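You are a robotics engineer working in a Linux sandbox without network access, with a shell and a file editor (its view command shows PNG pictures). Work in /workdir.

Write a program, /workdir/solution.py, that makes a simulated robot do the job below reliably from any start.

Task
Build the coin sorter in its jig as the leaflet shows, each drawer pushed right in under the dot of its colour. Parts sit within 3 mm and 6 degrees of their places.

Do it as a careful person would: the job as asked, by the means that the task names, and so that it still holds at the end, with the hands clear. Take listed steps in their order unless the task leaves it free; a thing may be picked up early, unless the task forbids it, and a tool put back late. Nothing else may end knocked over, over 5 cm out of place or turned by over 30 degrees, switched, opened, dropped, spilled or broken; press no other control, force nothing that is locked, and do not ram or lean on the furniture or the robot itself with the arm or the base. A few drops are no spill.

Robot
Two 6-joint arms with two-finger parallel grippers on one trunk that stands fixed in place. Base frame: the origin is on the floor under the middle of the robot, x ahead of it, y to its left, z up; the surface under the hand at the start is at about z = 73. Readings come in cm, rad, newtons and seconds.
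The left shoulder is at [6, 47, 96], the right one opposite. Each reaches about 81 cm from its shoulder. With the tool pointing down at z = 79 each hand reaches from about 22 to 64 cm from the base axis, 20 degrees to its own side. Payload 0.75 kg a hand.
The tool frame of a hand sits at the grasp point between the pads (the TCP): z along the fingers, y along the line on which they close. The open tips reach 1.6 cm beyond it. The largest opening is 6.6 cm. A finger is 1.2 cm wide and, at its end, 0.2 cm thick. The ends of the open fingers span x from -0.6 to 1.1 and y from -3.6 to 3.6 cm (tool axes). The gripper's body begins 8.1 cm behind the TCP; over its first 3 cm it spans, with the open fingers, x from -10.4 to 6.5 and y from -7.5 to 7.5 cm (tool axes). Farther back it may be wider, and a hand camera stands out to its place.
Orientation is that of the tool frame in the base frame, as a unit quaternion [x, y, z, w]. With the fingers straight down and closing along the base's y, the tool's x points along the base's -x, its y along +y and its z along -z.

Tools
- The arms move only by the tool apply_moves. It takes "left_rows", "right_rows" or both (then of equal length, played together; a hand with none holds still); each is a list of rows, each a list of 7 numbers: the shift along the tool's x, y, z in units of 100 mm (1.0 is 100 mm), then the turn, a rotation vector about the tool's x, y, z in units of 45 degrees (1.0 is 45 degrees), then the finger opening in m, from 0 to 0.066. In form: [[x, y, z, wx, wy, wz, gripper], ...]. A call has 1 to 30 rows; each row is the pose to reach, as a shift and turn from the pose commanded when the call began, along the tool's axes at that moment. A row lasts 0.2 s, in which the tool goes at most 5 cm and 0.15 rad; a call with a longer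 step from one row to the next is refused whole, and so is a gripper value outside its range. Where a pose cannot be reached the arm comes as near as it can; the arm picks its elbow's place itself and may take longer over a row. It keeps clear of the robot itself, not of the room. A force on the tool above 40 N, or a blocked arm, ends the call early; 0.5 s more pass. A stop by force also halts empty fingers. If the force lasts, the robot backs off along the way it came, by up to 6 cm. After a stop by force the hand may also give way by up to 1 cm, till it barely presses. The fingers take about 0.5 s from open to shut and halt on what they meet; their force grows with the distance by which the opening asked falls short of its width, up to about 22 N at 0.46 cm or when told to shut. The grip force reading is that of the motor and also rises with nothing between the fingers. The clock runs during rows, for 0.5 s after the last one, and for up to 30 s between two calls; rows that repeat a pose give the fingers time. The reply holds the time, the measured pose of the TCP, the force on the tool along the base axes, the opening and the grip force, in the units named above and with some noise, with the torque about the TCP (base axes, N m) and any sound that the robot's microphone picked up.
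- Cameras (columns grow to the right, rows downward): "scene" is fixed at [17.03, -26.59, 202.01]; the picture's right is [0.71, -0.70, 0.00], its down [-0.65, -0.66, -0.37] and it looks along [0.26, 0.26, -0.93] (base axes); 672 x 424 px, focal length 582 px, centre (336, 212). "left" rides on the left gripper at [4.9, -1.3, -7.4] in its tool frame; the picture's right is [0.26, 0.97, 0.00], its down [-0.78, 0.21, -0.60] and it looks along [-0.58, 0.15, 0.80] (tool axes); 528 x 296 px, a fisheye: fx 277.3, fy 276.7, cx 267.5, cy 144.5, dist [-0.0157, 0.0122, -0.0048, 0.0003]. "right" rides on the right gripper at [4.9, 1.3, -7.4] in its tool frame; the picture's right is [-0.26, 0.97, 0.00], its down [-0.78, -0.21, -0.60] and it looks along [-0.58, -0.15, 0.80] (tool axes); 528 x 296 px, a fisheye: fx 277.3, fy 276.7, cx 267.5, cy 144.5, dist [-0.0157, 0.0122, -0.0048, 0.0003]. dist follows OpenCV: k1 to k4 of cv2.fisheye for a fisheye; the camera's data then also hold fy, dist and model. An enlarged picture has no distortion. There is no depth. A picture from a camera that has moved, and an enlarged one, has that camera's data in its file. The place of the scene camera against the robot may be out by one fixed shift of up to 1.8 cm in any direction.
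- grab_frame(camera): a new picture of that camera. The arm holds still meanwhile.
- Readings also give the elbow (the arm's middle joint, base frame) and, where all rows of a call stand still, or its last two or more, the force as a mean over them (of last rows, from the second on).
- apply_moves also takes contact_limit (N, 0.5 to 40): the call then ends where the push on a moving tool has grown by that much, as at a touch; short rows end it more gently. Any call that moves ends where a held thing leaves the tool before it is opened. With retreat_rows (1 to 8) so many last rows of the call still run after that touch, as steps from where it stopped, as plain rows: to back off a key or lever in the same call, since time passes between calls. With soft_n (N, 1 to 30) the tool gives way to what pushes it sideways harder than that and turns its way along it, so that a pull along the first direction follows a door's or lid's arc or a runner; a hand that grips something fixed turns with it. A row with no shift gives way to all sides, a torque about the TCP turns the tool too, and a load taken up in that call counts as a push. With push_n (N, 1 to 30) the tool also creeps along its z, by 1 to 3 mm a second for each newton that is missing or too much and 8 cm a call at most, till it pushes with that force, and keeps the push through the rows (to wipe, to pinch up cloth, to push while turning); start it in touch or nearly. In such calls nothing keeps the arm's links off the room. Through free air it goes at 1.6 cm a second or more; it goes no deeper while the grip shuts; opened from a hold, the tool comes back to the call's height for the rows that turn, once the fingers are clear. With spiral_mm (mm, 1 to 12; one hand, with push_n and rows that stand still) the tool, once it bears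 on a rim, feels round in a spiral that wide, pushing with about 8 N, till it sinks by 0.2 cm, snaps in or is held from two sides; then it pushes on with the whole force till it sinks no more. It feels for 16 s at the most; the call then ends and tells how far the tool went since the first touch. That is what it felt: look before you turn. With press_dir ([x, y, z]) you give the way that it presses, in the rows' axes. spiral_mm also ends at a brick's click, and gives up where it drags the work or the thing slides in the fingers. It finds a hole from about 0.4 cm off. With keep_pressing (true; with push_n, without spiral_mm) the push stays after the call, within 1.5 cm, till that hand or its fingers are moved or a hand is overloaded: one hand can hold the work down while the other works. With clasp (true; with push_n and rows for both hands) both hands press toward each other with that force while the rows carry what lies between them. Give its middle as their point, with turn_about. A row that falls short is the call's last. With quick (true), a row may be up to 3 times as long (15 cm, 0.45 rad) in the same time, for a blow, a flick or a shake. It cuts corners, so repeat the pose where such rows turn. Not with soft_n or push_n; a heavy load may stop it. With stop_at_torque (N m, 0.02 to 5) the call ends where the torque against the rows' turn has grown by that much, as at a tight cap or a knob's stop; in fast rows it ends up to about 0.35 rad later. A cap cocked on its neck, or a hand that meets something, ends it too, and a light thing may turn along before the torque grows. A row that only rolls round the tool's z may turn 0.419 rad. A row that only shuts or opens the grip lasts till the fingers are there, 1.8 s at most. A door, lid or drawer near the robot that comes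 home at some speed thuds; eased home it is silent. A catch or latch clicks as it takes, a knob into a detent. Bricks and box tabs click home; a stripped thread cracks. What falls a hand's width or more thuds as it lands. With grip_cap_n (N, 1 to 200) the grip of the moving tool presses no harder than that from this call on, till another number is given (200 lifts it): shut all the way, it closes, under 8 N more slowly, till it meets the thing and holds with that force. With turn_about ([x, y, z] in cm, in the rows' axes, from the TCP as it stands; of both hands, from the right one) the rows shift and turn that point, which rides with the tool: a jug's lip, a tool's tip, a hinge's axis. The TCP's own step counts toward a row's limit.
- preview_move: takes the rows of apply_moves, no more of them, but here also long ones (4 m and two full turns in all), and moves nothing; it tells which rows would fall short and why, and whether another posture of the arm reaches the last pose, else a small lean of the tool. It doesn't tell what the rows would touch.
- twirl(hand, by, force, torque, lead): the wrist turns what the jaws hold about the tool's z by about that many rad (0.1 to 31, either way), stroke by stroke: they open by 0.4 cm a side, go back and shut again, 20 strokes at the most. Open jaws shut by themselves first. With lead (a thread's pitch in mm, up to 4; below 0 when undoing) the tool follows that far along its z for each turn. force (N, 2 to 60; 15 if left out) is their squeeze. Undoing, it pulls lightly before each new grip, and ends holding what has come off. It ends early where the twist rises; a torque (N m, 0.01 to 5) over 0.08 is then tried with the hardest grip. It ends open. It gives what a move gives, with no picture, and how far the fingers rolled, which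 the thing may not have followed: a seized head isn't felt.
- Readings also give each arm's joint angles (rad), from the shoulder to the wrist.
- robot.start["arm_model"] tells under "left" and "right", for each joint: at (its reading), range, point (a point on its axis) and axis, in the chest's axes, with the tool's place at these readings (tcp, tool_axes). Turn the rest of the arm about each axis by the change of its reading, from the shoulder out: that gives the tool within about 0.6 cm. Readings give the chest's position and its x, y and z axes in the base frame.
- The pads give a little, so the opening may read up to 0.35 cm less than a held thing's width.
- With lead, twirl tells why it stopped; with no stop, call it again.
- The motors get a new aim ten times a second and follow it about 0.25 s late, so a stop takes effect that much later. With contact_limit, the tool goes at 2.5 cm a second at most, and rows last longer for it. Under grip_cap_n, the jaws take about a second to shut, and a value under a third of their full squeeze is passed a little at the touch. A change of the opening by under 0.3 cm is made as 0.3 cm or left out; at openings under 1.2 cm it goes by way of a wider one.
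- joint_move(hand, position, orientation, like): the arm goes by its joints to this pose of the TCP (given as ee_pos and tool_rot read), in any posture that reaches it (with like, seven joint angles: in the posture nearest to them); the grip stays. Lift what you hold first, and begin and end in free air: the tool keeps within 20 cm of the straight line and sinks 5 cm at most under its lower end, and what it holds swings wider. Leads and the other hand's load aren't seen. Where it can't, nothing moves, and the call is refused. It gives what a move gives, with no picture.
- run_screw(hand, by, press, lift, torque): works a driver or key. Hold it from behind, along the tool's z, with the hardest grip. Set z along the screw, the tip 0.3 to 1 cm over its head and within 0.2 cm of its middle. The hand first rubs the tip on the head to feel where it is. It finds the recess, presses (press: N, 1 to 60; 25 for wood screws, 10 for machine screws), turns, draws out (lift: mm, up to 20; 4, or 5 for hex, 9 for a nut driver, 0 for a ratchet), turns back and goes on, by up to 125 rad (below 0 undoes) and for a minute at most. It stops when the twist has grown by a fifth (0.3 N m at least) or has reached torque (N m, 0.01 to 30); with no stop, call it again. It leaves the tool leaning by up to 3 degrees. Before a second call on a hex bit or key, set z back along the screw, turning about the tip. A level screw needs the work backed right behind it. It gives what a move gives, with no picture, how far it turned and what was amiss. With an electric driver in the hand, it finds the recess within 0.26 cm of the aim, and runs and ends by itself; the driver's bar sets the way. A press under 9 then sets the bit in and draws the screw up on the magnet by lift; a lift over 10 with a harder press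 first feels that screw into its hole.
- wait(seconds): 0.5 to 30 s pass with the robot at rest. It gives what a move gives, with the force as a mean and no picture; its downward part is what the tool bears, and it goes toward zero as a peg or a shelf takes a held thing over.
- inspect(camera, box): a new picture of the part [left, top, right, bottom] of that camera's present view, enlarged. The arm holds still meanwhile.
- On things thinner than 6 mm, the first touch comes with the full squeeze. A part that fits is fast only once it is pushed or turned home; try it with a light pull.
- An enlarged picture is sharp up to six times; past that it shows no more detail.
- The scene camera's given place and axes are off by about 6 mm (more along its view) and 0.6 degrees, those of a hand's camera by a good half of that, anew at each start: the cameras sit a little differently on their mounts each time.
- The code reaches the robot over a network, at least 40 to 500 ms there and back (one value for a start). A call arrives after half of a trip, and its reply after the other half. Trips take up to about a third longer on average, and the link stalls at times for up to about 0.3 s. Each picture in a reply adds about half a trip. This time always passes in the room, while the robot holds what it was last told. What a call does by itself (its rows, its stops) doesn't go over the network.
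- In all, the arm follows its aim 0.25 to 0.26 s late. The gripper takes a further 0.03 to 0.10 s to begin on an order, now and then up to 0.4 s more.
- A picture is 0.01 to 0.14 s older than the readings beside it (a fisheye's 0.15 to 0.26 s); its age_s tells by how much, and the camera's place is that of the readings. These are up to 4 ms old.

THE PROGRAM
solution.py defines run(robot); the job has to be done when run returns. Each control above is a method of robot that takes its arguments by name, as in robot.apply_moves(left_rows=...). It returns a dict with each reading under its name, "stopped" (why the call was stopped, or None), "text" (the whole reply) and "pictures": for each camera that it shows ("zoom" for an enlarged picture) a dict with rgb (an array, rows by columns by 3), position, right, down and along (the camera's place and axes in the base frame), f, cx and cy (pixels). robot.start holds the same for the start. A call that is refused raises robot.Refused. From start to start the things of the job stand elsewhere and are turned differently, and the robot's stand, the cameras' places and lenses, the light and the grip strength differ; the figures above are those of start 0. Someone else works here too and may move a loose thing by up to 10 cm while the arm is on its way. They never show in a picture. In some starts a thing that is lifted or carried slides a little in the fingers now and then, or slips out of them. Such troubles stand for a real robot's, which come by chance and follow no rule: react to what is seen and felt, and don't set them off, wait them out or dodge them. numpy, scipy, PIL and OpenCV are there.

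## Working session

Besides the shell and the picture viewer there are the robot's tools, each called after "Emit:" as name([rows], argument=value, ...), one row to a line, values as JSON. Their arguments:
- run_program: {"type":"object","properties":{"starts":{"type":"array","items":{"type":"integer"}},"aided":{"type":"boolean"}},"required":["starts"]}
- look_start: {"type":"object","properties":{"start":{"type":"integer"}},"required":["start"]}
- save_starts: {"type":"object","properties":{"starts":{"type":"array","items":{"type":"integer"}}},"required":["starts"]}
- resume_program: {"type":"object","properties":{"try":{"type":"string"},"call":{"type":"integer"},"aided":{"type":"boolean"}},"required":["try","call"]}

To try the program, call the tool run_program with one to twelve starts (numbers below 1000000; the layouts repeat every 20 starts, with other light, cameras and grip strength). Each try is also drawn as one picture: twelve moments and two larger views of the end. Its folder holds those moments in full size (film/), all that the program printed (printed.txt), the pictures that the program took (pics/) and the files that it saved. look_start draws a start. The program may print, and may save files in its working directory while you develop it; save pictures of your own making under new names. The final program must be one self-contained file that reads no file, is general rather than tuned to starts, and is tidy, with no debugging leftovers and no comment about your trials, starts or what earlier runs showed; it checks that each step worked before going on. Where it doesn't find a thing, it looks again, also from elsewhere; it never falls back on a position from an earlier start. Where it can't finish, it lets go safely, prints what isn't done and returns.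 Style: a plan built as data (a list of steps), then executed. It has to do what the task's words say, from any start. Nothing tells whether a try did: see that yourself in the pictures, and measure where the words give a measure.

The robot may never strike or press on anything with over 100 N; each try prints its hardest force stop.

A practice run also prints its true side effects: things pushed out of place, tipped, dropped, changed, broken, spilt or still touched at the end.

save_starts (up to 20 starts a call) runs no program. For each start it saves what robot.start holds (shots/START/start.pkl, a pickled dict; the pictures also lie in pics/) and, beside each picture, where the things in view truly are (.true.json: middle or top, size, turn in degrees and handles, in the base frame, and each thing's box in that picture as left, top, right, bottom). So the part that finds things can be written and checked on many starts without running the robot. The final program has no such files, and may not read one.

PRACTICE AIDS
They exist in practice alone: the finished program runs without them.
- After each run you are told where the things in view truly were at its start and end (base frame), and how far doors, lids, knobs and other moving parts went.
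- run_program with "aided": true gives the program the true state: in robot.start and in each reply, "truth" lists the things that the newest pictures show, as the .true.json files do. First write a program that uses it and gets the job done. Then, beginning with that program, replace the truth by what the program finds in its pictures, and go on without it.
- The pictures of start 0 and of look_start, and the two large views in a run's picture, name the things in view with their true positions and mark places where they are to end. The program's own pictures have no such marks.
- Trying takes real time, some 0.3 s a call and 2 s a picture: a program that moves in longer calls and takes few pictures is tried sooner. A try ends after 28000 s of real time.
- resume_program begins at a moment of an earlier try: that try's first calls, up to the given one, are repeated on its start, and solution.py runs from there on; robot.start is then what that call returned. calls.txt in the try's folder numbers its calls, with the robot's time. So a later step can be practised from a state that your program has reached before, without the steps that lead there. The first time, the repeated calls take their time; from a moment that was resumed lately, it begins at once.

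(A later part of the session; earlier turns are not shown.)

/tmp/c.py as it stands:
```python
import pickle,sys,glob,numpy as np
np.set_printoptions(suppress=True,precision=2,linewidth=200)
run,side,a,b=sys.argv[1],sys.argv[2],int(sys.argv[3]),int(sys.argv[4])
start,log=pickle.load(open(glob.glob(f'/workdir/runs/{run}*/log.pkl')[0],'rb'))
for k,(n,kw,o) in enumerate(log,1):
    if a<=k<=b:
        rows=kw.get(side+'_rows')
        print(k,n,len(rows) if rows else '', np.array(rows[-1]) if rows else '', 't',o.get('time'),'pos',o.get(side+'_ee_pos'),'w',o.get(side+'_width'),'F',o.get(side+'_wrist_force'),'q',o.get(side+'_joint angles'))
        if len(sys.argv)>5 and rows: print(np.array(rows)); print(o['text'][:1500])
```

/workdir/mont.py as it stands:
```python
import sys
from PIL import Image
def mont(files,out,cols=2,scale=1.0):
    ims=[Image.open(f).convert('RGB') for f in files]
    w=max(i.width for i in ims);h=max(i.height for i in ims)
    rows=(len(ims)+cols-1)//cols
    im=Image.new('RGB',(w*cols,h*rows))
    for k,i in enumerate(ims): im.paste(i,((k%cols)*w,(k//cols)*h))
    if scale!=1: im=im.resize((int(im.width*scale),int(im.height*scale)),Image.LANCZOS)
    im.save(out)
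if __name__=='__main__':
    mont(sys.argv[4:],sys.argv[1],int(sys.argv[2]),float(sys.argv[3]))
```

Emit:
run_program(starts=[3,8,11,13,14,16,17,18,19,35])

```text
start 3: the program ran to its end; ended at 478 s after 203 calls; force stops 0; side effects: none; picture: runs/020_start3/film.png
truly, at the start (base frame, cm): sorter wall middle [52.0, 11.0, 78.9], turned -90.0 degrees; sorter wall middle [52.0, 15.2, 78.9], turned -90.0 degrees; sorter wall middle [52.0, 19.4, 78.9], turned -90.0 degrees; sorter wall middle [52.0, 23.6, 78.9], turned -90.0 degrees; coin chute middle [65.0, 13.5, 79.8], turned -90.0 degrees; white coin drawer middle [45.9, -31.5, 76.8], turned -90.0 degrees; yellow coin drawer middle [58.9, -27.0, 76.8], turned -90.0 degrees; red coin drawer middle [45.9, -22.5, 76.8], turned -90.0 degrees; sorter plinth middle [53.0, -5.0, 76.5], turned -90.0 degrees; sorter board middle [54.0, -5.0, 74.7], turned -90.0 degrees
truly, at the end (base frame, cm): sorter wall middle [52.9, -13.7, 79.6], turned 90.0 degrees; sorter wall middle [52.9, -7.8, 79.6], turned 90.0 degrees; sorter wall middle [52.9, -2.1, 79.6], turned -90.0 degrees; sorter wall middle [52.9, 3.8, 79.6], turned -90.0 degrees; coin chute middle [62.3, 16.1, 79.8], turned -106.0 degrees; white coin drawer middle [45.9, -31.5, 76.8], turned -90.0 degrees; yellow coin drawer middle [58.9, -27.0, 76.8], turned -90.0 degrees; red coin drawer middle [45.9, -22.5, 76.8], turned -90.0 degrees; sorter plinth middle [53.0, -4.9, 76.5], turned -90.0 degrees; sorter board middle [54.0, -5.0, 74.7], turned -90.0 degrees; sorter leaflet middle [81.5, -5.2, 86.3], turned -91.0 degrees
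160 set the chute into the notches: the left arm can't reach that far
178 set the chute into the notches: the chute is no longer where it was
191 set the chute into the notches: the chute lies where no hand can take it
203 set the chute into the notches: the chute lies where no hand can take it
203 Not done: set the chute into the notches; push in the red drawer; push in the yellow drawer; push in the white drawer; clear the hands

start 8: the program ran to its end; ended at 878 s after 404 calls; force stops 0; side effects: none; picture: runs/020_start8/film.png
truly, at the start (base frame, cm): sorter wall middle [52.0, 16.0, 78.9], turned -90.0 degrees; sorter wall middle [52.0, 20.2, 78.9], turned -90.0 degrees; sorter wall middle [52.0, 24.4, 78.9], turned -90.0 degrees; sorter wall middle [52.0, 28.6, 78.9], turned -90.0 degrees; coin chute middle [65.0, 18.5, 79.8], turned -90.0 degrees; white coin drawer middle [45.9, -26.5, 76.8], turned -90.0 degrees; yellow coin drawer middle [58.9, -22.0, 76.8], turned -90.0 degrees; red coin drawer middle [45.9, -17.5, 76.8], turned -90.0 degrees; sorter plinth middle [53.0, 0.0, 76.5], turned -90.0 degrees; sorter board middle [54.0, 0.0, 74.7], turned -90.0 degrees
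truly, at the end (base frame, cm): sorter wall middle [53.1, -8.7, 79.6], turned 90.0 degrees; sorter wall middle [53.1, -2.9, 79.6], turned -90.0 degrees; sorter wall middle [53.1, 2.9, 79.6], turned -90.0 degrees; sorter wall middle [53.1, 8.7, 79.6], turned -90.0 degrees; coin chute middle [53.1, 0.0, 85.8], turned -90.0 degrees; white coin drawer middle [52.7, 5.7, 78.6], turned -90.0 degrees; yellow coin drawer middle [52.7, -0.1, 78.6], turned -90.0 degrees; red coin drawer middle [52.7, -5.9, 78.6], turned -90.0 degrees
253 push in the red drawer: the red drawer does not go home
300 push in the red drawer: the red drawer does not go home
404 The coin sorter is built.

start 11: the program ran to its end; ended at 672 s after 316 calls; force stops 0; side effects: none; picture: runs/020_start11/film.png
truly, at the start (base frame, cm): sorter wall middle [52.0, 16.0, 78.9], turned -90.0 degrees; sorter wall middle [52.0, 20.2, 78.9], turned -90.0 degrees; sorter wall middle [52.0, 24.4, 78.9], turned -90.0 degrees; sorter wall middle [52.0, 28.6, 78.9], turned -90.0 degrees; coin chute middle [65.0, 18.5, 79.8], turned -90.0 degrees; white coin drawer middle [45.8, -26.5, 76.8], turned -90.0 degrees; yellow coin drawer middle [58.8, -22.0, 76.8], turned -90.0 degrees; red coin drawer middle [45.8, -17.5, 76.8], turned -90.0 degrees; sorter plinth middle [53.0, 0.0, 76.5], turned -90.0 degrees; sorter board middle [54.0, 0.0, 74.7], turned -90.0 degrees
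truly, at the end (base frame, cm): sorter wall middle [53.1, -8.8, 79.6], turned 90.0 degrees; sorter wall middle [53.1, -3.0, 79.6], turned -90.0 degrees; sorter wall middle [53.1, 2.8, 79.6], turned -90.0 degrees; sorter wall middle [53.1, 8.6, 79.6], turned -91.0 degrees; coin chute middle [53.1, -0.1, 85.8], turned -90.0 degrees; white coin drawer middle [52.7, 5.8, 78.6], turned -90.0 degrees; yellow coin drawer middle [52.7, -0.2, 78.6], turned -90.0 degrees; red coin drawer middle [52.7, -6.0, 78.6], turned -90.0 degrees
164 set the chute into the notches: the chute is no longer where it was
316 The coin sorter is built.

start 13: the program ran to its end; ended at 691 s after 300 calls; force stops 0; side effects: none; picture: runs/020_start13/film.png
truly, at the start (base frame, cm): sorter wall middle [52.0, 16.0, 78.9], turned -90.0 degrees; sorter wall middle [52.0, 20.2, 78.9], turned -90.0 degrees; sorter wall middle [52.0, 24.4, 78.9], turned -90.0 degrees; sorter wall middle [52.0, 28.6, 78.9], turned -90.0 degrees; coin chute middle [65.0, 18.5, 79.8], turned -90.0 degrees; white coin drawer middle [45.8, -26.5, 76.8], turned -90.0 degrees; yellow coin drawer middle [58.8, -22.0, 76.8], turned -90.0 degrees; red coin drawer middle [45.8, -17.5, 76.8], turned -90.0 degrees; sorter plinth middle [53.0, 0.0, 76.5], turned -90.0 degrees; sorter board middle [54.0, 0.0, 74.7], turned -90.0 degrees
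truly, at the end (base frame, cm): sorter wall middle [53.0, -8.6, 79.6], turned 90.0 degrees; sorter wall middle [53.0, -2.8, 79.6], turned -90.0 degrees; sorter wall middle [53.0, 3.0, 79.6], turned -90.0 degrees; sorter wall middle [53.0, 8.8, 79.6], turned -90.0 degrees; coin chute middle [53.0, 0.0, 85.8], turned -90.0 degrees; white coin drawer middle [52.7, 5.8, 78.6], turned -90.0 degrees; yellow coin drawer middle [52.6, 0.1, 78.6], turned -90.0 degrees; red coin drawer middle [52.7, -5.7, 78.6], turned -90.0 degrees
138 set the chute into the notches: the chute is no longer where it was
300 The coin sorter is built.

start 14: the program ran to its end; ended at 514 s after 204 calls; force stops 0; side effects: none; picture: runs/020_start14/film.png
truly, at the start (base frame, cm): sorter wall middle [52.0, 16.0, 78.9], turned -90.0 degrees; sorter wall middle [52.0, 20.2, 78.9], turned -90.0 degrees; sorter wall middle [52.0, 24.4, 78.9], turned -90.0 degrees; sorter wall middle [52.0, 28.6, 78.9], turned -90.0 degrees; coin chute middle [65.0, 18.5, 79.8], turned -90.0 degrees; white coin drawer middle [45.9, -26.5, 76.8], turned -90.0 degrees; yellow coin drawer middle [58.9, -22.0, 76.8], turned -90.0 degrees; red coin drawer middle [45.9, -17.5, 76.8], turned -90.0 degrees; sorter plinth middle [53.0, 0.0, 76.5], turned -90.0 degrees; sorter board middle [54.0, 0.0, 74.7], turned -90.0 degrees
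truly, at the end (base frame, cm): sorter wall middle [53.0, -8.6, 79.6], turned 90.0 degrees; sorter wall middle [52.9, -2.8, 79.6], turned -90.0 degrees; sorter wall middle [53.0, 3.0, 79.6], turned -90.0 degrees; sorter wall middle [53.0, 8.8, 79.6], turned -90.0 degrees; coin chute middle [64.2, 10.6, 79.8], turned -108.0 degrees; white coin drawer middle [45.9, -26.5, 76.8], turned -90.0 degrees; yellow coin drawer middle [58.9, -22.0, 76.8], turned -90.0 degrees; red coin drawer middle [45.9, -17.5, 76.8], turned -90.0 degrees; sorter plinth middle [52.9, 0.1, 76.5], turned -90.0 degrees; sorter board middle [54.0, 0.0, 74.7], turned -90.0 degrees; sorter leaflet middle [80.8, -0.2, 86.3], turned -90.0 degrees
155 set the chute into the notches: the chute is no longer where it was
179 set the chute into the notches: the fingers missed the chute
192 set the chute into the notches: the chute lies where no hand can take it
204 set the chute into the notches: the chute lies where no hand can take it
204 Not done: set the chute into the notches; push in the red drawer; push in the yellow drawer; push in the white drawer; clear the hands

start 16: the program ran to its end; ended at 806 s after 370 calls; force stops 0; side effects: none; picture: runs/020_start16/film.png
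truly, at the start (base frame, cm): sorter wall middle [52.0, 16.0, 78.9], turned -90.0 degrees; sorter wall middle [52.0, 20.2, 78.9], turned -90.0 degrees; sorter wall middle [52.0, 24.4, 78.9], turned -90.0 degrees; sorter wall middle [52.0, 28.6, 78.9], turned -90.0 degrees; coin chute middle [65.0, 18.5, 79.8], turned -90.0 degrees; white coin drawer middle [45.8, -26.5, 76.8], turned -90.0 degrees; yellow coin drawer middle [58.8, -22.0, 76.8], turned -90.0 degrees; red coin drawer middle [45.8, -17.5, 76.8], turned -90.0 degrees; sorter plinth middle [53.0, 0.0, 76.5], turned -90.0 degrees; sorter board middle [54.0, 0.0, 74.7], turned -90.0 degrees
truly, at the end (base frame, cm): sorter wall middle [53.0, -8.8, 79.6], turned 90.0 degrees; sorter wall middle [53.0, -3.0, 79.6], turned 90.0 degrees; sorter wall middle [53.0, 2.8, 79.6], turned -90.0 degrees; sorter wall middle [53.0, 8.6, 79.6], turned -90.0 degrees; coin chute middle [53.0, -0.1, 85.8], turned -90.0 degrees; white coin drawer middle [45.9, -26.5, 76.8], turned -90.0 degrees; yellow coin drawer middle [58.9, -22.0, 76.8], turned -90.0 degrees; red coin drawer middle [52.7, -5.9, 78.6], turned -90.0 degrees; sorter plinth middle [53.0, 0.0, 76.5], turned -90.0 degrees; sorter board middle [54.0, 0.0, 74.7], turned -90.0 degrees; sorter leaflet middle [81.0, 0.8, 86.3], turned -91.0 degrees
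209 push in the red drawer: the red drawer is no longer where it was
278 push in the red drawer: the red drawer does not go home
326 push in the red drawer: the red drawer does not go home
370 push in the red drawer: the red drawer does not go home
370 Not done: push in the red drawer; push in the yellow drawer; push in the white drawer; clear the hands

start 17: the program ran to its end; ended at 699 s after 325 calls; force stops 0; side effects: none; picture: runs/020_start17/film.png
truly, at the start (base frame, cm): sorter wall middle [52.0, 16.0, 78.9], turned -90.0 degrees; sorter wall middle [52.0, 20.2, 78.9], turned -90.0 degrees; sorter wall middle [52.0, 24.4, 78.9], turned -90.0 degrees; sorter wall middle [52.0, 28.6, 78.9], turned -90.0 degrees; coin chute middle [65.0, 18.5, 79.8], turned -90.0 degrees; white coin drawer middle [45.8, -26.5, 76.8], turned -90.0 degrees; yellow coin drawer middle [58.8, -22.0, 76.8], turned -90.0 degrees; red coin drawer middle [45.8, -17.5, 76.8], turned -90.0 degrees; sorter plinth middle [53.0, 0.0, 76.5], turned -90.0 degrees; sorter board middle [54.0, 0.0, 74.7], turned -90.0 degrees
truly, at the end (base frame, cm): sorter wall middle [53.1, -8.7, 79.6], turned 90.0 degrees; sorter wall middle [53.1, -2.9, 79.6], turned -90.0 degrees; sorter wall middle [53.1, 2.9, 79.6], turned -89.0 degrees; sorter wall middle [53.1, 8.7, 79.6], turned -91.0 degrees; coin chute middle [53.1, 0.0, 85.8], turned -90.0 degrees; white coin drawer middle [52.7, 5.7, 78.6], turned -90.0 degrees; yellow coin drawer middle [52.7, -0.1, 78.6], turned -90.0 degrees; red coin drawer middle [52.7, -5.9, 78.6], turned -90.0 degrees
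325 The coin sorter is built.

start 18: the program ran to its end; ended at 606 s after 256 calls; force stops 0; side effects: none; picture: runs/020_start18/film.png
truly, at the start (base frame, cm): sorter wall middle [52.0, 16.0, 78.9], turned -90.0 degrees; sorter wall middle [52.0, 20.2, 78.9], turned -90.0 degrees; sorter wall middle [52.0, 24.4, 78.9], turned -90.0 degrees; sorter wall middle [52.0, 28.6, 78.9], turned -90.0 degrees; coin chute middle [65.0, 18.5, 79.8], turned -90.0 degrees; white coin drawer middle [45.9, -26.5, 76.8], turned -90.0 degrees; yellow coin drawer middle [58.9, -22.0, 76.8], turned -90.0 degrees; red coin drawer middle [45.9, -17.5, 76.8], turned -90.0 degrees; sorter plinth middle [53.0, 0.0, 76.5], turned -90.0 degrees; sorter board middle [54.0, 0.0, 74.7], turned -90.0 degrees
truly, at the end (base frame, cm): sorter wall middle [52.9, -8.7, 79.6], turned 90.0 degrees; sorter wall middle [53.0, -2.9, 79.6], turned -90.0 degrees; sorter wall middle [53.0, 2.9, 79.6], turned -90.0 degrees; sorter wall middle [53.0, 8.7, 79.6], turned -90.0 degrees; coin chute middle [67.9, 26.7, 77.0], turned -63.0 degrees; white coin drawer middle [45.9, -26.5, 76.8], turned -90.0 degrees; yellow coin drawer middle [58.9, -22.0, 76.8], turned -90.0 degrees; red coin drawer middle [45.9, -17.5, 76.8], turned -90.0 degrees; sorter plinth middle [53.0, 0.0, 76.5], turned -90.0 degrees; sorter board middle [54.0, 0.0, 74.7], turned -90.0 degrees; sorter leaflet middle [80.5, 0.0, 86.3], turned -90.0 degrees
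218 set the chute into the notches: the fingers missed the chute
232 set the chute into the notches: the chute is not to be seen
244 set the chute into the notches: the chute is not to be seen
256 set the chute into the notches: the chute is not to be seen
256 Not done: set the chute into the notches; push in the red drawer; push in the yellow drawer; push in the white drawer; clear the hands

start 19: the program ran to its end; ended at 845 s after 369 calls; force stops 0; side effects: none; picture: runs/020_start19/film.png
truly, at the start (base frame, cm): sorter wall middle [52.0, 16.0, 78.9], turned -90.0 degrees; sorter wall middle [52.0, 20.2, 78.9], turned -90.0 degrees; sorter wall middle [52.0, 24.4, 78.9], turned -90.0 degrees; sorter wall middle [52.0, 28.6, 78.9], turned -90.0 degrees; coin chute middle [65.0, 18.5, 79.8], turned -90.0 degrees; white coin drawer middle [45.9, -26.5, 76.8], turned -90.0 degrees; yellow coin drawer middle [58.9, -22.0, 76.8], turned -90.0 degrees; red coin drawer middle [45.9, -17.5, 76.8], turned -90.0 degrees; sorter plinth middle [53.0, 0.0, 76.5], turned -90.0 degrees; sorter board middle [54.0, 0.0, 74.7], turned -90.0 degrees
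truly, at the end (base frame, cm): sorter wall middle [53.0, -8.7, 79.6], turned 90.0 degrees; sorter wall middle [53.0, -2.9, 79.6], turned -90.0 degrees; sorter wall middle [53.0, 2.9, 79.6], turned -90.0 degrees; sorter wall middle [52.9, 8.7, 79.6], turned -90.0 degrees; coin chute middle [53.0, 0.0, 85.8], turned -90.0 degrees; white coin drawer middle [45.9, -26.5, 76.8], turned -90.0 degrees; yellow coin drawer middle [58.9, -22.0, 76.8], turned -90.0 degrees; red coin drawer middle [52.6, -5.8, 78.6], turned -90.0 degrees; sorter plinth middle [53.0, 0.0, 76.5], turned -90.0 degrees; sorter board middle [54.0, 0.0, 74.7], turned -90.0 degrees; sorter leaflet middle [80.5, 0.0, 86.3], turned -90.0 degrees
230 push in the red drawer: the red drawer does not go home
280 push in the red drawer: the red drawer does not go home
324 push in the red drawer: the red drawer does not go home
369 push in the red drawer: the red drawer does not go home
369 Not done: push in the red drawer; push in the yellow drawer; push in the white drawer; clear the hands

start 35: the program ran to its end; ended at 811 s after 353 calls; force stops 0; side effects: none; picture: runs/020_start35/film.png
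truly, at the start (base frame, cm): sorter wall middle [52.0, 6.0, 78.9], turned -90.0 degrees; sorter wall middle [52.0, 10.2, 78.9], turned -90.0 degrees; sorter wall middle [52.0, 14.4, 78.9], turned -90.0 degrees; sorter wall middle [52.0, 18.6, 78.9], turned -90.0 degrees; coin chute middle [65.0, 8.5, 79.8], turned -90.0 degrees; white coin drawer middle [45.8, -36.5, 76.8], turned -90.0 degrees; yellow coin drawer middle [58.8, -32.0, 76.8], turned -90.0 degrees; red coin drawer middle [45.8, -27.5, 76.8], turned -90.0 degrees; sorter plinth middle [53.0, -10.0, 76.5], turned -90.0 degrees; sorter board middle [54.0, -10.0, 74.7], turned -90.0 degrees
truly, at the end (base frame, cm): sorter wall middle [53.1, -18.7, 79.6], turned 90.0 degrees; sorter wall middle [53.1, -12.9, 79.6], turned 90.0 degrees; sorter wall middle [53.1, -7.1, 79.6], turned 90.0 degrees; sorter wall middle [53.1, -1.3, 79.6], turned -90.0 degrees; coin chute middle [53.1, -10.0, 85.8], turned -90.0 degrees; white coin drawer middle [52.7, -4.2, 78.6], turned -90.0 degrees; yellow coin drawer middle [52.7, -10.0, 78.6], turned -90.0 degrees; red coin drawer middle [52.7, -15.8, 78.6], turned -90.0 degrees
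353 The coin sorter is built.
```

```bash
cd /workdir/runs; F() { grep -v -E '^ *[0-9]+     [a-z ]+ [0-9]+ points|overview' | cut -c1-${1:-230}; }; for s in 3 14 18; do echo == $s; sed -n '/STEP set the chute/,$p' 020_start$s/debug.txt | grep -v overview | grep -v -E '^ *[0-9]+     (red|white|yellow)' | cut -c1-210 | head -42; done
```

```text
== 3
151 STEP set the chute into the notches
155     chute 97 points, 44% 27945 0.96 [11.17 18.47 -0.05] [-0.29  1.05 -0.7 ]
155 take chute left 4 326 points, 73% 174 points, 93% [-0.26 -0.09  0.1 ] [ 0.07 -0.49  0.3 ] [v31]
160 set the chute into the notches: the left arm can't reach that far
174     chute 199 points, 37% 12226 0.82 [10.48 19.73 -0.06] [-0.34  0.74 -3.15]
174     chute 381 points, 69% 12835 0.87 [10.53 20.1  -0.02] [ 0.18 -0.17 -3.06]
174     chute 172 points, 29% 8356 0.51 [10.53 20.35  0.  ] [  0.13   0.13 176.39]
174     chute 387 points, 71% 12837 0.87 [10.53 20.11 -0.02] [ 0.25 -0.1  -3.07]
174     chute 91 points, 17% 6496 0.43 [10.67 22.4  -0.  ] [  0.02   0.08 176.41]
174     chute 197 points, 34% 8531 0.51 [10.53 20.11 -0.01] [ -0.14  -0.29 176.92]
174 SURVEY [('chute', '[10.53 20.11 -0.02] [ 0.25 -0.1  -3.07]'), ('red drawer', '[ -7.51 -17.51   0.03] [-0.95  0.29 -0.08]'), ('yellow drawer', '[  5.47 -22.     0.03] [-0.18 -0.22  0.4 ]'), ('white drawer', 
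178     chute 85 points, 37% 32875 0.96 [ 9.07 20.72 -0.05] [ -0.21   0.39 -12.58]
178 take chute left 6 315 points, 72% 135 points, 92% [-0.25 -0.06  0.07] [ 0.12 -0.39  0.2 ] [v36]
178 set the chute into the notches: the chute is no longer where it was
191     chute 457 points, 79% 13700 0.86 [ 8.4  21.06  0.  ] [  0.02  -0.2  -15.97]
191     chute 463 points, 80% 13698 0.86 [ 8.4  21.05 -0.  ] [  0.02  -0.2  -15.96]
191     chute 452 points, 80% 13712 0.86 [ 8.4  21.06  0.01] [  0.01  -0.15 -15.97]
191     chute 80 points, 19% 3855 0.39 [10.97 25.61  0.01] [  0.13  -0.01 135.03]
191     chute 195 points, 33% 7030 0.4 [ 8.43 21.09  0.  ] [ -0.1   -0.01 164.04]
191 SURVEY [('chute', '[ 8.4  21.06  0.01] [  0.01  -0.15 -15.97]'), ('red drawer', '[ -7.51 -17.51   0.04] [-1.11  0.35 -0.02]'), ('yellow drawer', '[  5.44 -21.99   0.04] [-0.26 -0.25  0.3 ]'), ('white drawer
191 set the chute into the notches: the chute lies where no hand can take it
203     chute 444 points, 75% 13071 0.86 [ 8.4  21.05  0.  ] [  0.06  -0.3  -15.99]
203 SURVEY [('chute', '[ 8.4  21.05  0.  ] [  0.06  -0.3  -15.99]'), ('red drawer', '[ -7.51 -17.53   0.04] [-1.26  0.33 -0.08]'), ('yellow drawer', '[  5.44 -21.99   0.04] [-0.32 -0.31  0.62]'), ('white drawer
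203 set the chute into the notches: the chute lies where no hand can take it
203 Not done: set the chute into the notches; push in the red drawer; push in the yellow drawer; push in the white drawer; clear the hands
== 14
151 STEP set the chute into the notches
155     chute 72 points, 32% 24413 0.88 [11.11 18.81  0.09] [ 1.19 -0.01  0.19]
155 take chute left 4 352 points, 79% 182 points, 90% [-0.19 -0.04 -0.04] [ 0.26 -0.26 -0.1 ] [v33]
155 set the chute into the notches: the chute is no longer where it was
169     chute 96 points, 16% 7479 0.44 [11.42 20.3  -0.  ] [  0.11   0.28 171.18]
169     chute 523 points, 78% 14308 0.8 [10.78 18.67  0.02] [ 0.17 -0.09 -3.09]
169     chute 243 points, 36% 9420 0.5 [10.78 18.65 -0.01] [ -0.07  -0.31 177.  ]
169     chute 94 points, 16% 6873 0.4 [10.94 20.96  0.  ] [  0.05   0.03 176.52]
169     chute 507 points, 79% 14324 0.8 [10.78 18.69  0.02] [ 0.29 -0.06 -3.  ]
169 SURVEY [('chute', '[10.78 18.69  0.02] [ 0.29 -0.06 -3.  ]'), ('red drawer', '[ -7.52 -17.51   0.01] [-0.07  0.22  0.01]'), ('yellow drawer', '[  5.43 -22.02   0.02] [-0.11 -0.09  0.17]'), ('white drawer', 
173     chute 154 points, 81% 18148 0.96 [11.12 17.41  0.04] [ 0.22 -0.09 -3.74]
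173 take chute left 6 343 points, 82% 180 points, 90% [-0.11 -0.05 -0.04] [ 0.21 -0.2  -0.09] [v38]
177 grip 0.0 [-0.18  0.19 -0.04] [-0.05 -0.16  0.4 ]
179 set the chute into the notches: the fingers missed the chute
192     chute 56 points, 9% 981 0.05 [11.31 17.66  0.04] [ 0.23 -0.1  -6.16]
192     chute 532 points, 76% 16956 0.81 [10.29 10.56  0.01] [ -0.02  -0.05 -17.66]
192     chute 536 points, 76% 16957 0.81 [10.29 10.56  0.02] [ -0.03  -0.04 -17.67]
192     chute 113 points, 15% 7876 0.36 [10.73 11.9  -0.  ] [  0.11   0.1  162.18]
192     chute 104 points, 15% 6794 0.33 [11.34 13.66  0.  ] [ -0.03   0.09 161.34]
192     chute 210 points, 26% 8401 0.36 [10.28 10.55 -0.01] [ -0.16  -0.44 162.4 ]
192 SURVEY [('chute', '[10.29 10.56  0.02] [ -0.03  -0.04 -17.67]'), ('red drawer', '[ -7.52 -17.52   0.01] [-0.21  0.25 -0.02]'), ('yellow drawer', '[  5.44 -22.03   0.04] [-0.19 -0.15  0.21]'), ('white drawer
192 set the chute into the notches: the chute lies where no hand can take it
204     chute 509 points, 75% 16565 0.81 [10.29 10.56  0.02] [ -0.06  -0.09 -17.71]
204 SURVEY [('chute', '[10.29 10.56  0.02] [ -0.06  -0.09 -17.71]'), ('red drawer', '[ -7.52 -17.52   0.01] [-0.31  0.22 -0.01]'), ('yellow drawer', '[  5.41 -22.03   0.04] [-0.21 -0.13  0.22]'), ('white drawer
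204 set the chute into the notches: the chute lies where no hand can take it
204 Not done: set the chute into the notches; push in the red drawer; push in the yellow drawer; push in the white drawer; clear the hands
== 18
200 STEP set the chute into the notches
204     chute 130 points, 58% 28304 0.97 [11.13 18.52  0.04] [-0.39  1.51 -0.39]
204 take chute left 4 324 points, 75% 179 points, 91% [-0.22 -0.26  0.01] [ 0.61 -0.44  0.19] [v45]
216 grip 4.58 [-0.22  0.36 -0.27] [-0.8  -0.58  0.62]
218 set the chute into the notches: the fingers missed the chute
232     chute 50 points, 8% -2466 -0.14 [10.95 19.33  0.04] [-0.33  1.51 -5.07]
232     chute 123 points, 21% 7209 0.49 [11.9  23.46 -0.01] [-0.01  0.02 35.14]
232     chute 204 points, 36% 8460 0.6 [11.67 25.58 -0.01] [ 0.05 -0.06 29.18]
232     chute 111 points, 19% 7685 0.53 [11.83 24.08 -0.  ] [-0.04 -0.01 33.8 ]
232     chute 206 points, 36% 8061 0.57 [11.78 25.72  0.  ] [ 0.02 -0.02 27.32]
232     chute 93 points, 16% 5011 0.36 [13.24 22.93  0.01] [  -0.05    0.01 -152.83]
232 SURVEY [('chute', None), ('red drawer', '[ -7.51 -17.49   0.02] [-0.32 -0.05 -0.02]'), ('yellow drawer', '[  5.52 -22.     0.02] [-0.18 -0.15  0.47]'), ('white drawer', '[ -7.5  -26.54   0.04] [ 0.17 -0.35 
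232 set the chute into the notches: the chute is not to be seen
244     chute 112 points, 21% 6975 0.5 [11.88 23.51 -0.01] [-0.01  0.01 34.88]
244     chute 169 points, 31% 8157 0.6 [11.53 25.42 -0.  ] [ 0.07  0.01 30.38]
244     chute 111 points, 20% 7311 0.53 [11.79 24.01 -0.  ] [-0.02  0.01 34.23]
244     chute 183 points, 34% 7855 0.59 [11.79 25.68  0.01] [ 0.04  0.02 27.25]
244     chute 83 points, 15% 4945 0.37 [13.24 22.9   0.01] [  -0.05   -0.01 -152.81]
244 SURVEY [('chute', None), ('red drawer', '[ -7.51 -17.49   0.03] [-0.43 -0.04  0.04]'), ('yellow drawer', '[  5.51 -22.01   0.03] [-0.27 -0.24  0.61]'), ('white drawer', '[ -7.49 -26.53   0.06] [ 0.17 -0.44 
244 set the chute into the notches: the chute is not to be seen
256     chute 122 points, 21% 7372 0.52 [11.92 23.37 -0.01] [ 0.02  0.03 34.92]
256     chute 189 points, 34% 8545 0.63 [11.55 25.36 -0.01] [ 0.02 -0.01 30.79]
256     chute 189 points, 34% 7986 0.59 [11.79 25.7   0.  ] [ 0.05  0.03 27.26]
256     chute 84 points, 14% 5586 0.38 [12.69 21.02 -0.  ] [-0.01  0.01 41.51]
256     chute 95 points, 16% 5342 0.4 [13.42 22.57  0.01] [  -0.05    0.04 -152.76]
256 SURVEY [('chute', None), ('red drawer', '[ -7.51 -17.49   0.03] [-0.45 -0.04 -0.11]'), ('yellow drawer', '[  5.53 -22.01   0.03] [-0.39 -0.31  0.52]'), ('white drawer', '[ -7.49 -26.53   0.07] [ 0.17 -0.49 
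256 set the chute into the notches: the chute is not to be seen
256 Not done: set the chute into the notches; push in the red drawer; push in the yellow drawer; push in the white drawer; clear the hands
```

```bash
cd /workdir/runs; python3 ../mont.py /tmp/m.png 3 0.8 020_start3/v031.jpg 020_start3/v036.jpg 020_start14/v033.jpg 020_start14/v038.jpg 020_start18/v045.jpg 017_start4/v029.jpg; cd ..; python3 /tmp/c.py 020_start3 left 152 163 | cut -c1-200;  python3 /tmp/c.py 020_start14 left 169 179 | cut -c1-200; python3 /tmp/c.py 020_start18 left 202 218 | cut -c1-200
```

```text
152 apply_moves   t 390.4 pos [31.28, 47.46, 100.15] w 3.51 F [1.7, -0.5, -0.8] q [-0.024, -0.508, 0.0, 2.269, 0.009, 1.115, -0.028]
153 apply_moves 21 [-0.84 -2.87  1.89 -0.02 -0.92  0.04  0.04] t 395.9 pos [44.88, 18.94, 85.13] w 3.51 F [1.0, -1.1, 2.7] q [0.911, 0.456, 0.0, 2.066, -1.712, 0.75, 2.351]
154 apply_moves 6 [ 0.    0.   -0.   -0.   -0.   -0.    0.02] t 398.1 pos [44.85, 18.88, 85.05] w 2.44 F [0.7, -0.7, 3.8] q [0.911, 0.457, 0.0, 2.068, -1.719, 0.747, 2.351]
155 inspect   t None pos None w None F None q None
156 apply_moves 3 [ 0.03 -0.05  0.17  0.02 -0.02 -0.01  0.02] t 401.0 pos [45.66, 18.71, 83.33] w 2.44 F [-4.3, 3.8, 3.7] q [0.892, 0.513, 0.0, 2.049, -1.792, 0.737, 2.421]
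157 apply_moves 2 [-0.17 -0.05 -0.09  0.02 -0.04 -0.03  0.02] t 402.2 pos [45.75, 18.64, 83.5] w 2.44 F [-0.7, 2.1, -4.2] q [0.894, 0.515, 0.0, 2.047, -1.798, 0.744, 2.429]
158 apply_moves 6 [ 0.15  0.04  0.56 -0.01  0.03  0.02  0.02] t 404.3 pos [49.99, 18.53, 81.17] w 2.44 F [-5.8, 5.4, 3.6] q [0.81, 0.634, 0.0, 1.92, -1.88, 0.7, 2.445]
159 apply_moves 6 [ 0. -0.  0.  0.  0.  0.  0.] t 406.5 pos [50.04, 18.48, 81.19] w 0.41 F [-3.7, 3.7, 2.0] q [0.81, 0.634, 0.0, 1.918, -1.881, 0.698, 2.45]
160 apply_moves 4 [-0.37  0.   -0.23  0.01 -0.02 -0.02  0.  ] t 408.1 pos [50.11, 18.52, 83.73] w 0.41 F [5.7, -5.0, -5.3] q [0.81, 0.567, 0.0, 1.923, -1.801, 0.684, 2.356]
161 apply_moves 15 [-0.01 -1.95  0.05 -0.02  0.03  0.03  0.  ] t 413.8 pos [50.39, -1.29, 85.37] w 0.41 F [-1.7, 1.7, 2.4] q [1.054, 0.974, 0.0, 1.007, -1.155, 0.941, 1.667]
162 inspect   t None pos None w None F None q None
163 apply_moves 7 [-0.08  0.13  0.05  0.2  -0.04 -0.33  0.  ] t 417.4 pos [50.92, 0.28, 82.87] w 0.41 F [6.1, -10.9, -4.8] q [1.005, 0.906, 0.0, 1.258, -1.405, 0.71, 2.173]
169 inspect   t None pos None w None F None q None
170 apply_moves   t 419.2 pos [31.1, 46.25, 99.62] w 2.0 F [1.7, -0.1, 0.7] q [-0.002, -0.487, 0.0, 2.269, 0.044, 1.131, 0.012]
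171 apply_moves 18 [-2.8  -1.71  2.33  1.16 -0.85  1.59  0.02] t 424.0 pos [64.13, 29.45, 84.42] w 2.0 F [-14.8, 0.4, 2.9] q [0.0, 1.049, 0.0, 0.935, 1.148, 1.302, -1.916]
172 apply_moves 6 [ 0.    0.   -0.   -0.    0.   -0.    0.07] t 426.6 pos [64.16, 29.41, 84.42] w 6.58 F [-10.6, 0.8, 1.5] q [0.0, 1.051, 0.0, 0.932, 1.148, 1.302, -1.916]
173 inspect   t None pos None w None F None q None
174 apply_moves 3 [-0.08  0.09  0.21 -0.   -0.01  0.03  0.07] t 429.7 pos [65.07, 27.21, 84.14] w 6.58 F [-14.2, 1.1, 3.4] q [0.037, 1.107, 0.0, 0.829, 1.154, 1.297, -1.881]
175 apply_moves 6 [0.03 0.02 0.49 0.   0.   0.   0.07] t 431.8 pos [65.84, 23.14, 81.71] w 6.58 F [-15.6, 1.4, 3.1] q [0.106, 1.218, 0.0, 0.686, 1.159, 1.25, -1.822]
176 apply_moves 2 [-0.15  0.01 -0.06 -0.01 -0.01  0.03  0.07] t 433.0 pos [65.83, 23.01, 81.73] w 6.58 F [12.2, -0.6, -1.9] q [0.108, 1.216, 0.0, 0.689, 1.162, 1.244, -1.834]
177 apply_moves 6 [ 0.  0.  0. -0.  0.  0.  0.] t 435.4 pos [65.88, 22.94, 81.82] w 0.0 F [-0.1, -0.3, -0.7] q [0.108, 1.218, 0.0, 0.686, 1.164, 1.246, -1.831]
178 apply_moves 6 [ 0.    0.    0.   -0.    0.    0.    0.07] t 437.9 pos [65.75, 22.87, 81.76] w 6.58 F [8.7, -1.0, -2.7] q [0.11, 1.215, 0.0, 0.693, 1.164, 1.244, -1.834]
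179 apply_moves 5 [-0.01 -0.02 -0.51  0.   -0.    0.    0.07] t 439.7 pos [65.04, 27.14, 83.39] w 6.58 F [17.1, -1.7, -5.3] q [0.038, 1.122, 0.0, 0.827, 1.162, 1.293, -1.892]
202 apply_moves 6 [ 0.5   0.02  0.27 -0.02 -0.05  0.06  0.03] t 455.8 pos [62.9, 28.58, 84.67] w 2.82 F [1.6, 0.2, 3.5] q [0.03, 0.941, 0.0, 1.105, 1.127, 1.19, -2.039]
203 apply_moves 6 [ 0.    0.   -0.   -0.    0.    0.    0.07] t 458.0 pos [62.81, 28.6, 84.34] w 6.59 F [-8.8, -0.2, 1.6] q [0.028, 0.948, 0.0, 1.105, 1.127, 1.192, -2.039]
204 inspect   t None pos None w None F None q None
205 apply_moves 3 [ 0.13  0.04  0.18  0.04 -0.01 -0.03  0.07] t 460.8 pos [63.72, 27.66, 83.48] w 6.59 F [-11.5, -0.6, 8.8] q [0.04, 1.021, 0.0, 0.995, 1.129, 1.223, -1.997]
206 apply_moves 2 [ 0.11  0.01 -0.02 -0.01  0.02 -0.03  0.07] t 462.1 pos [63.91, 27.77, 83.43] w 6.59 F [-5.4, -0.9, 11.3] q [0.04, 1.025, 0.0, 0.99, 1.127, 1.216, -1.993]
207 apply_moves 2 [ 0.08 -0.03  0.01  0.02  0.02 -0.02  0.07] t 463.3 pos [64.01, 27.91, 83.38] w 6.59 F [-4.3, -2.2, 14.5] q [0.037, 1.026, 0.0, 0.984, 1.126, 1.216, -1.99]
208 apply_moves 2 [ 0.1  -0.06  0.03  0.02  0.02 -0.03  0.07] t 464.5 pos [63.99, 27.94, 83.31] w 6.59 F [12.8, -3.9, 18.4] q [0.037, 1.028, 0.0, 0.984, 1.124, 1.218, -1.99]
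209 apply_moves 2 [ 0.07 -0.03  0.02  0.01  0.01 -0.02  0.07] t 465.8 pos [63.89, 27.95, 83.27] w 6.59 F [14.7, -5.3, 20.2] q [0.037, 1.028, 0.0, 0.986, 1.124, 1.222, -1.99]
210 apply_moves 6 [ 0.   -0.01  0.53  0.    0.01 -0.    0.07] t 467.8 pos [65.41, 26.05, 82.48] w 6.59 F [-6.1, 5.1, 29.6] q [0.073, 1.073, 0.0, 0.922, 1.138, 1.155, -1.991]
211 apply_moves 4 [ 0.07 -0.18  0.3   0.07 -0.   -0.05  0.07] t 469.4 pos [63.8, 23.85, 79.55] w 6.59 F [-11.4, 9.5, 31.1] q [0.108, 1.129, 0.0, 0.913, 1.148, 1.169, -1.871]
212 apply_moves 4 [-0.22  0.08 -0.11 -0.04  0.01  0.17  0.07] t 471.1 pos [63.52, 22.84, 79.67] w 6.59 F [-9.0, 7.8, 23.3] q [0.127, 1.126, 0.0, 0.909, 1.136, 1.161, -1.948]
213 apply_moves 2 [ 0.02  0.09 -0.12 -0.04 -0.    0.    0.07] t 472.3 pos [63.51, 22.82, 79.7] w 6.59 F [-9.9, 2.2, 20.8] q [0.129, 1.124, 0.0, 0.909, 1.134, 1.161, -1.95]
214 apply_moves 2 [ 0.01  0.07 -0.1  -0.03 -0.    0.    0.07] t 473.6 pos [63.6, 22.85, 79.78] w 6.59 F [-13.6, -1.7, 18.0] q [0.129, 1.124, 0.0, 0.906, 1.131, 1.159, -1.95]
215 apply_moves 2 [ 0.02  0.06 -0.09 -0.03 -0.01 -0.    0.07] t 474.8 pos [64.14, 23.31, 79.91] w 6.59 F [7.9, -6.0, 14.0] q [0.12, 1.124, 0.0, 0.906, 1.143, 1.147, -1.962]
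216 apply_moves 6 [-0.  0.  0. -0.  0.  0.  0.] t 481.6 pos [64.51, 23.9, 80.49] w 4.58 F [-1.1, -1.8, 18.4] q [0.108, 1.117, 0.0, 0.904, 1.15, 1.152, -1.969]
217 apply_moves 6 [-0.    0.    0.   -0.    0.    0.    0.07] t 483.9 pos [64.4, 24.17, 79.8] w 6.59 F [-0.1, -3.7, 13.1] q [0.106, 1.124, 0.0, 0.904, 1.134, 1.147, -1.974]
218 apply_moves 5 [ 0.1  -0.   -0.55  0.01  0.02  0.    0.07] t 485.7 pos [63.54, 29.43, 79.77] w 6.59 F [13.3, -3.4, 4.3] q [0.017, 1.073, 0.0, 0.997, 1.094, 1.201, -2.032]
```

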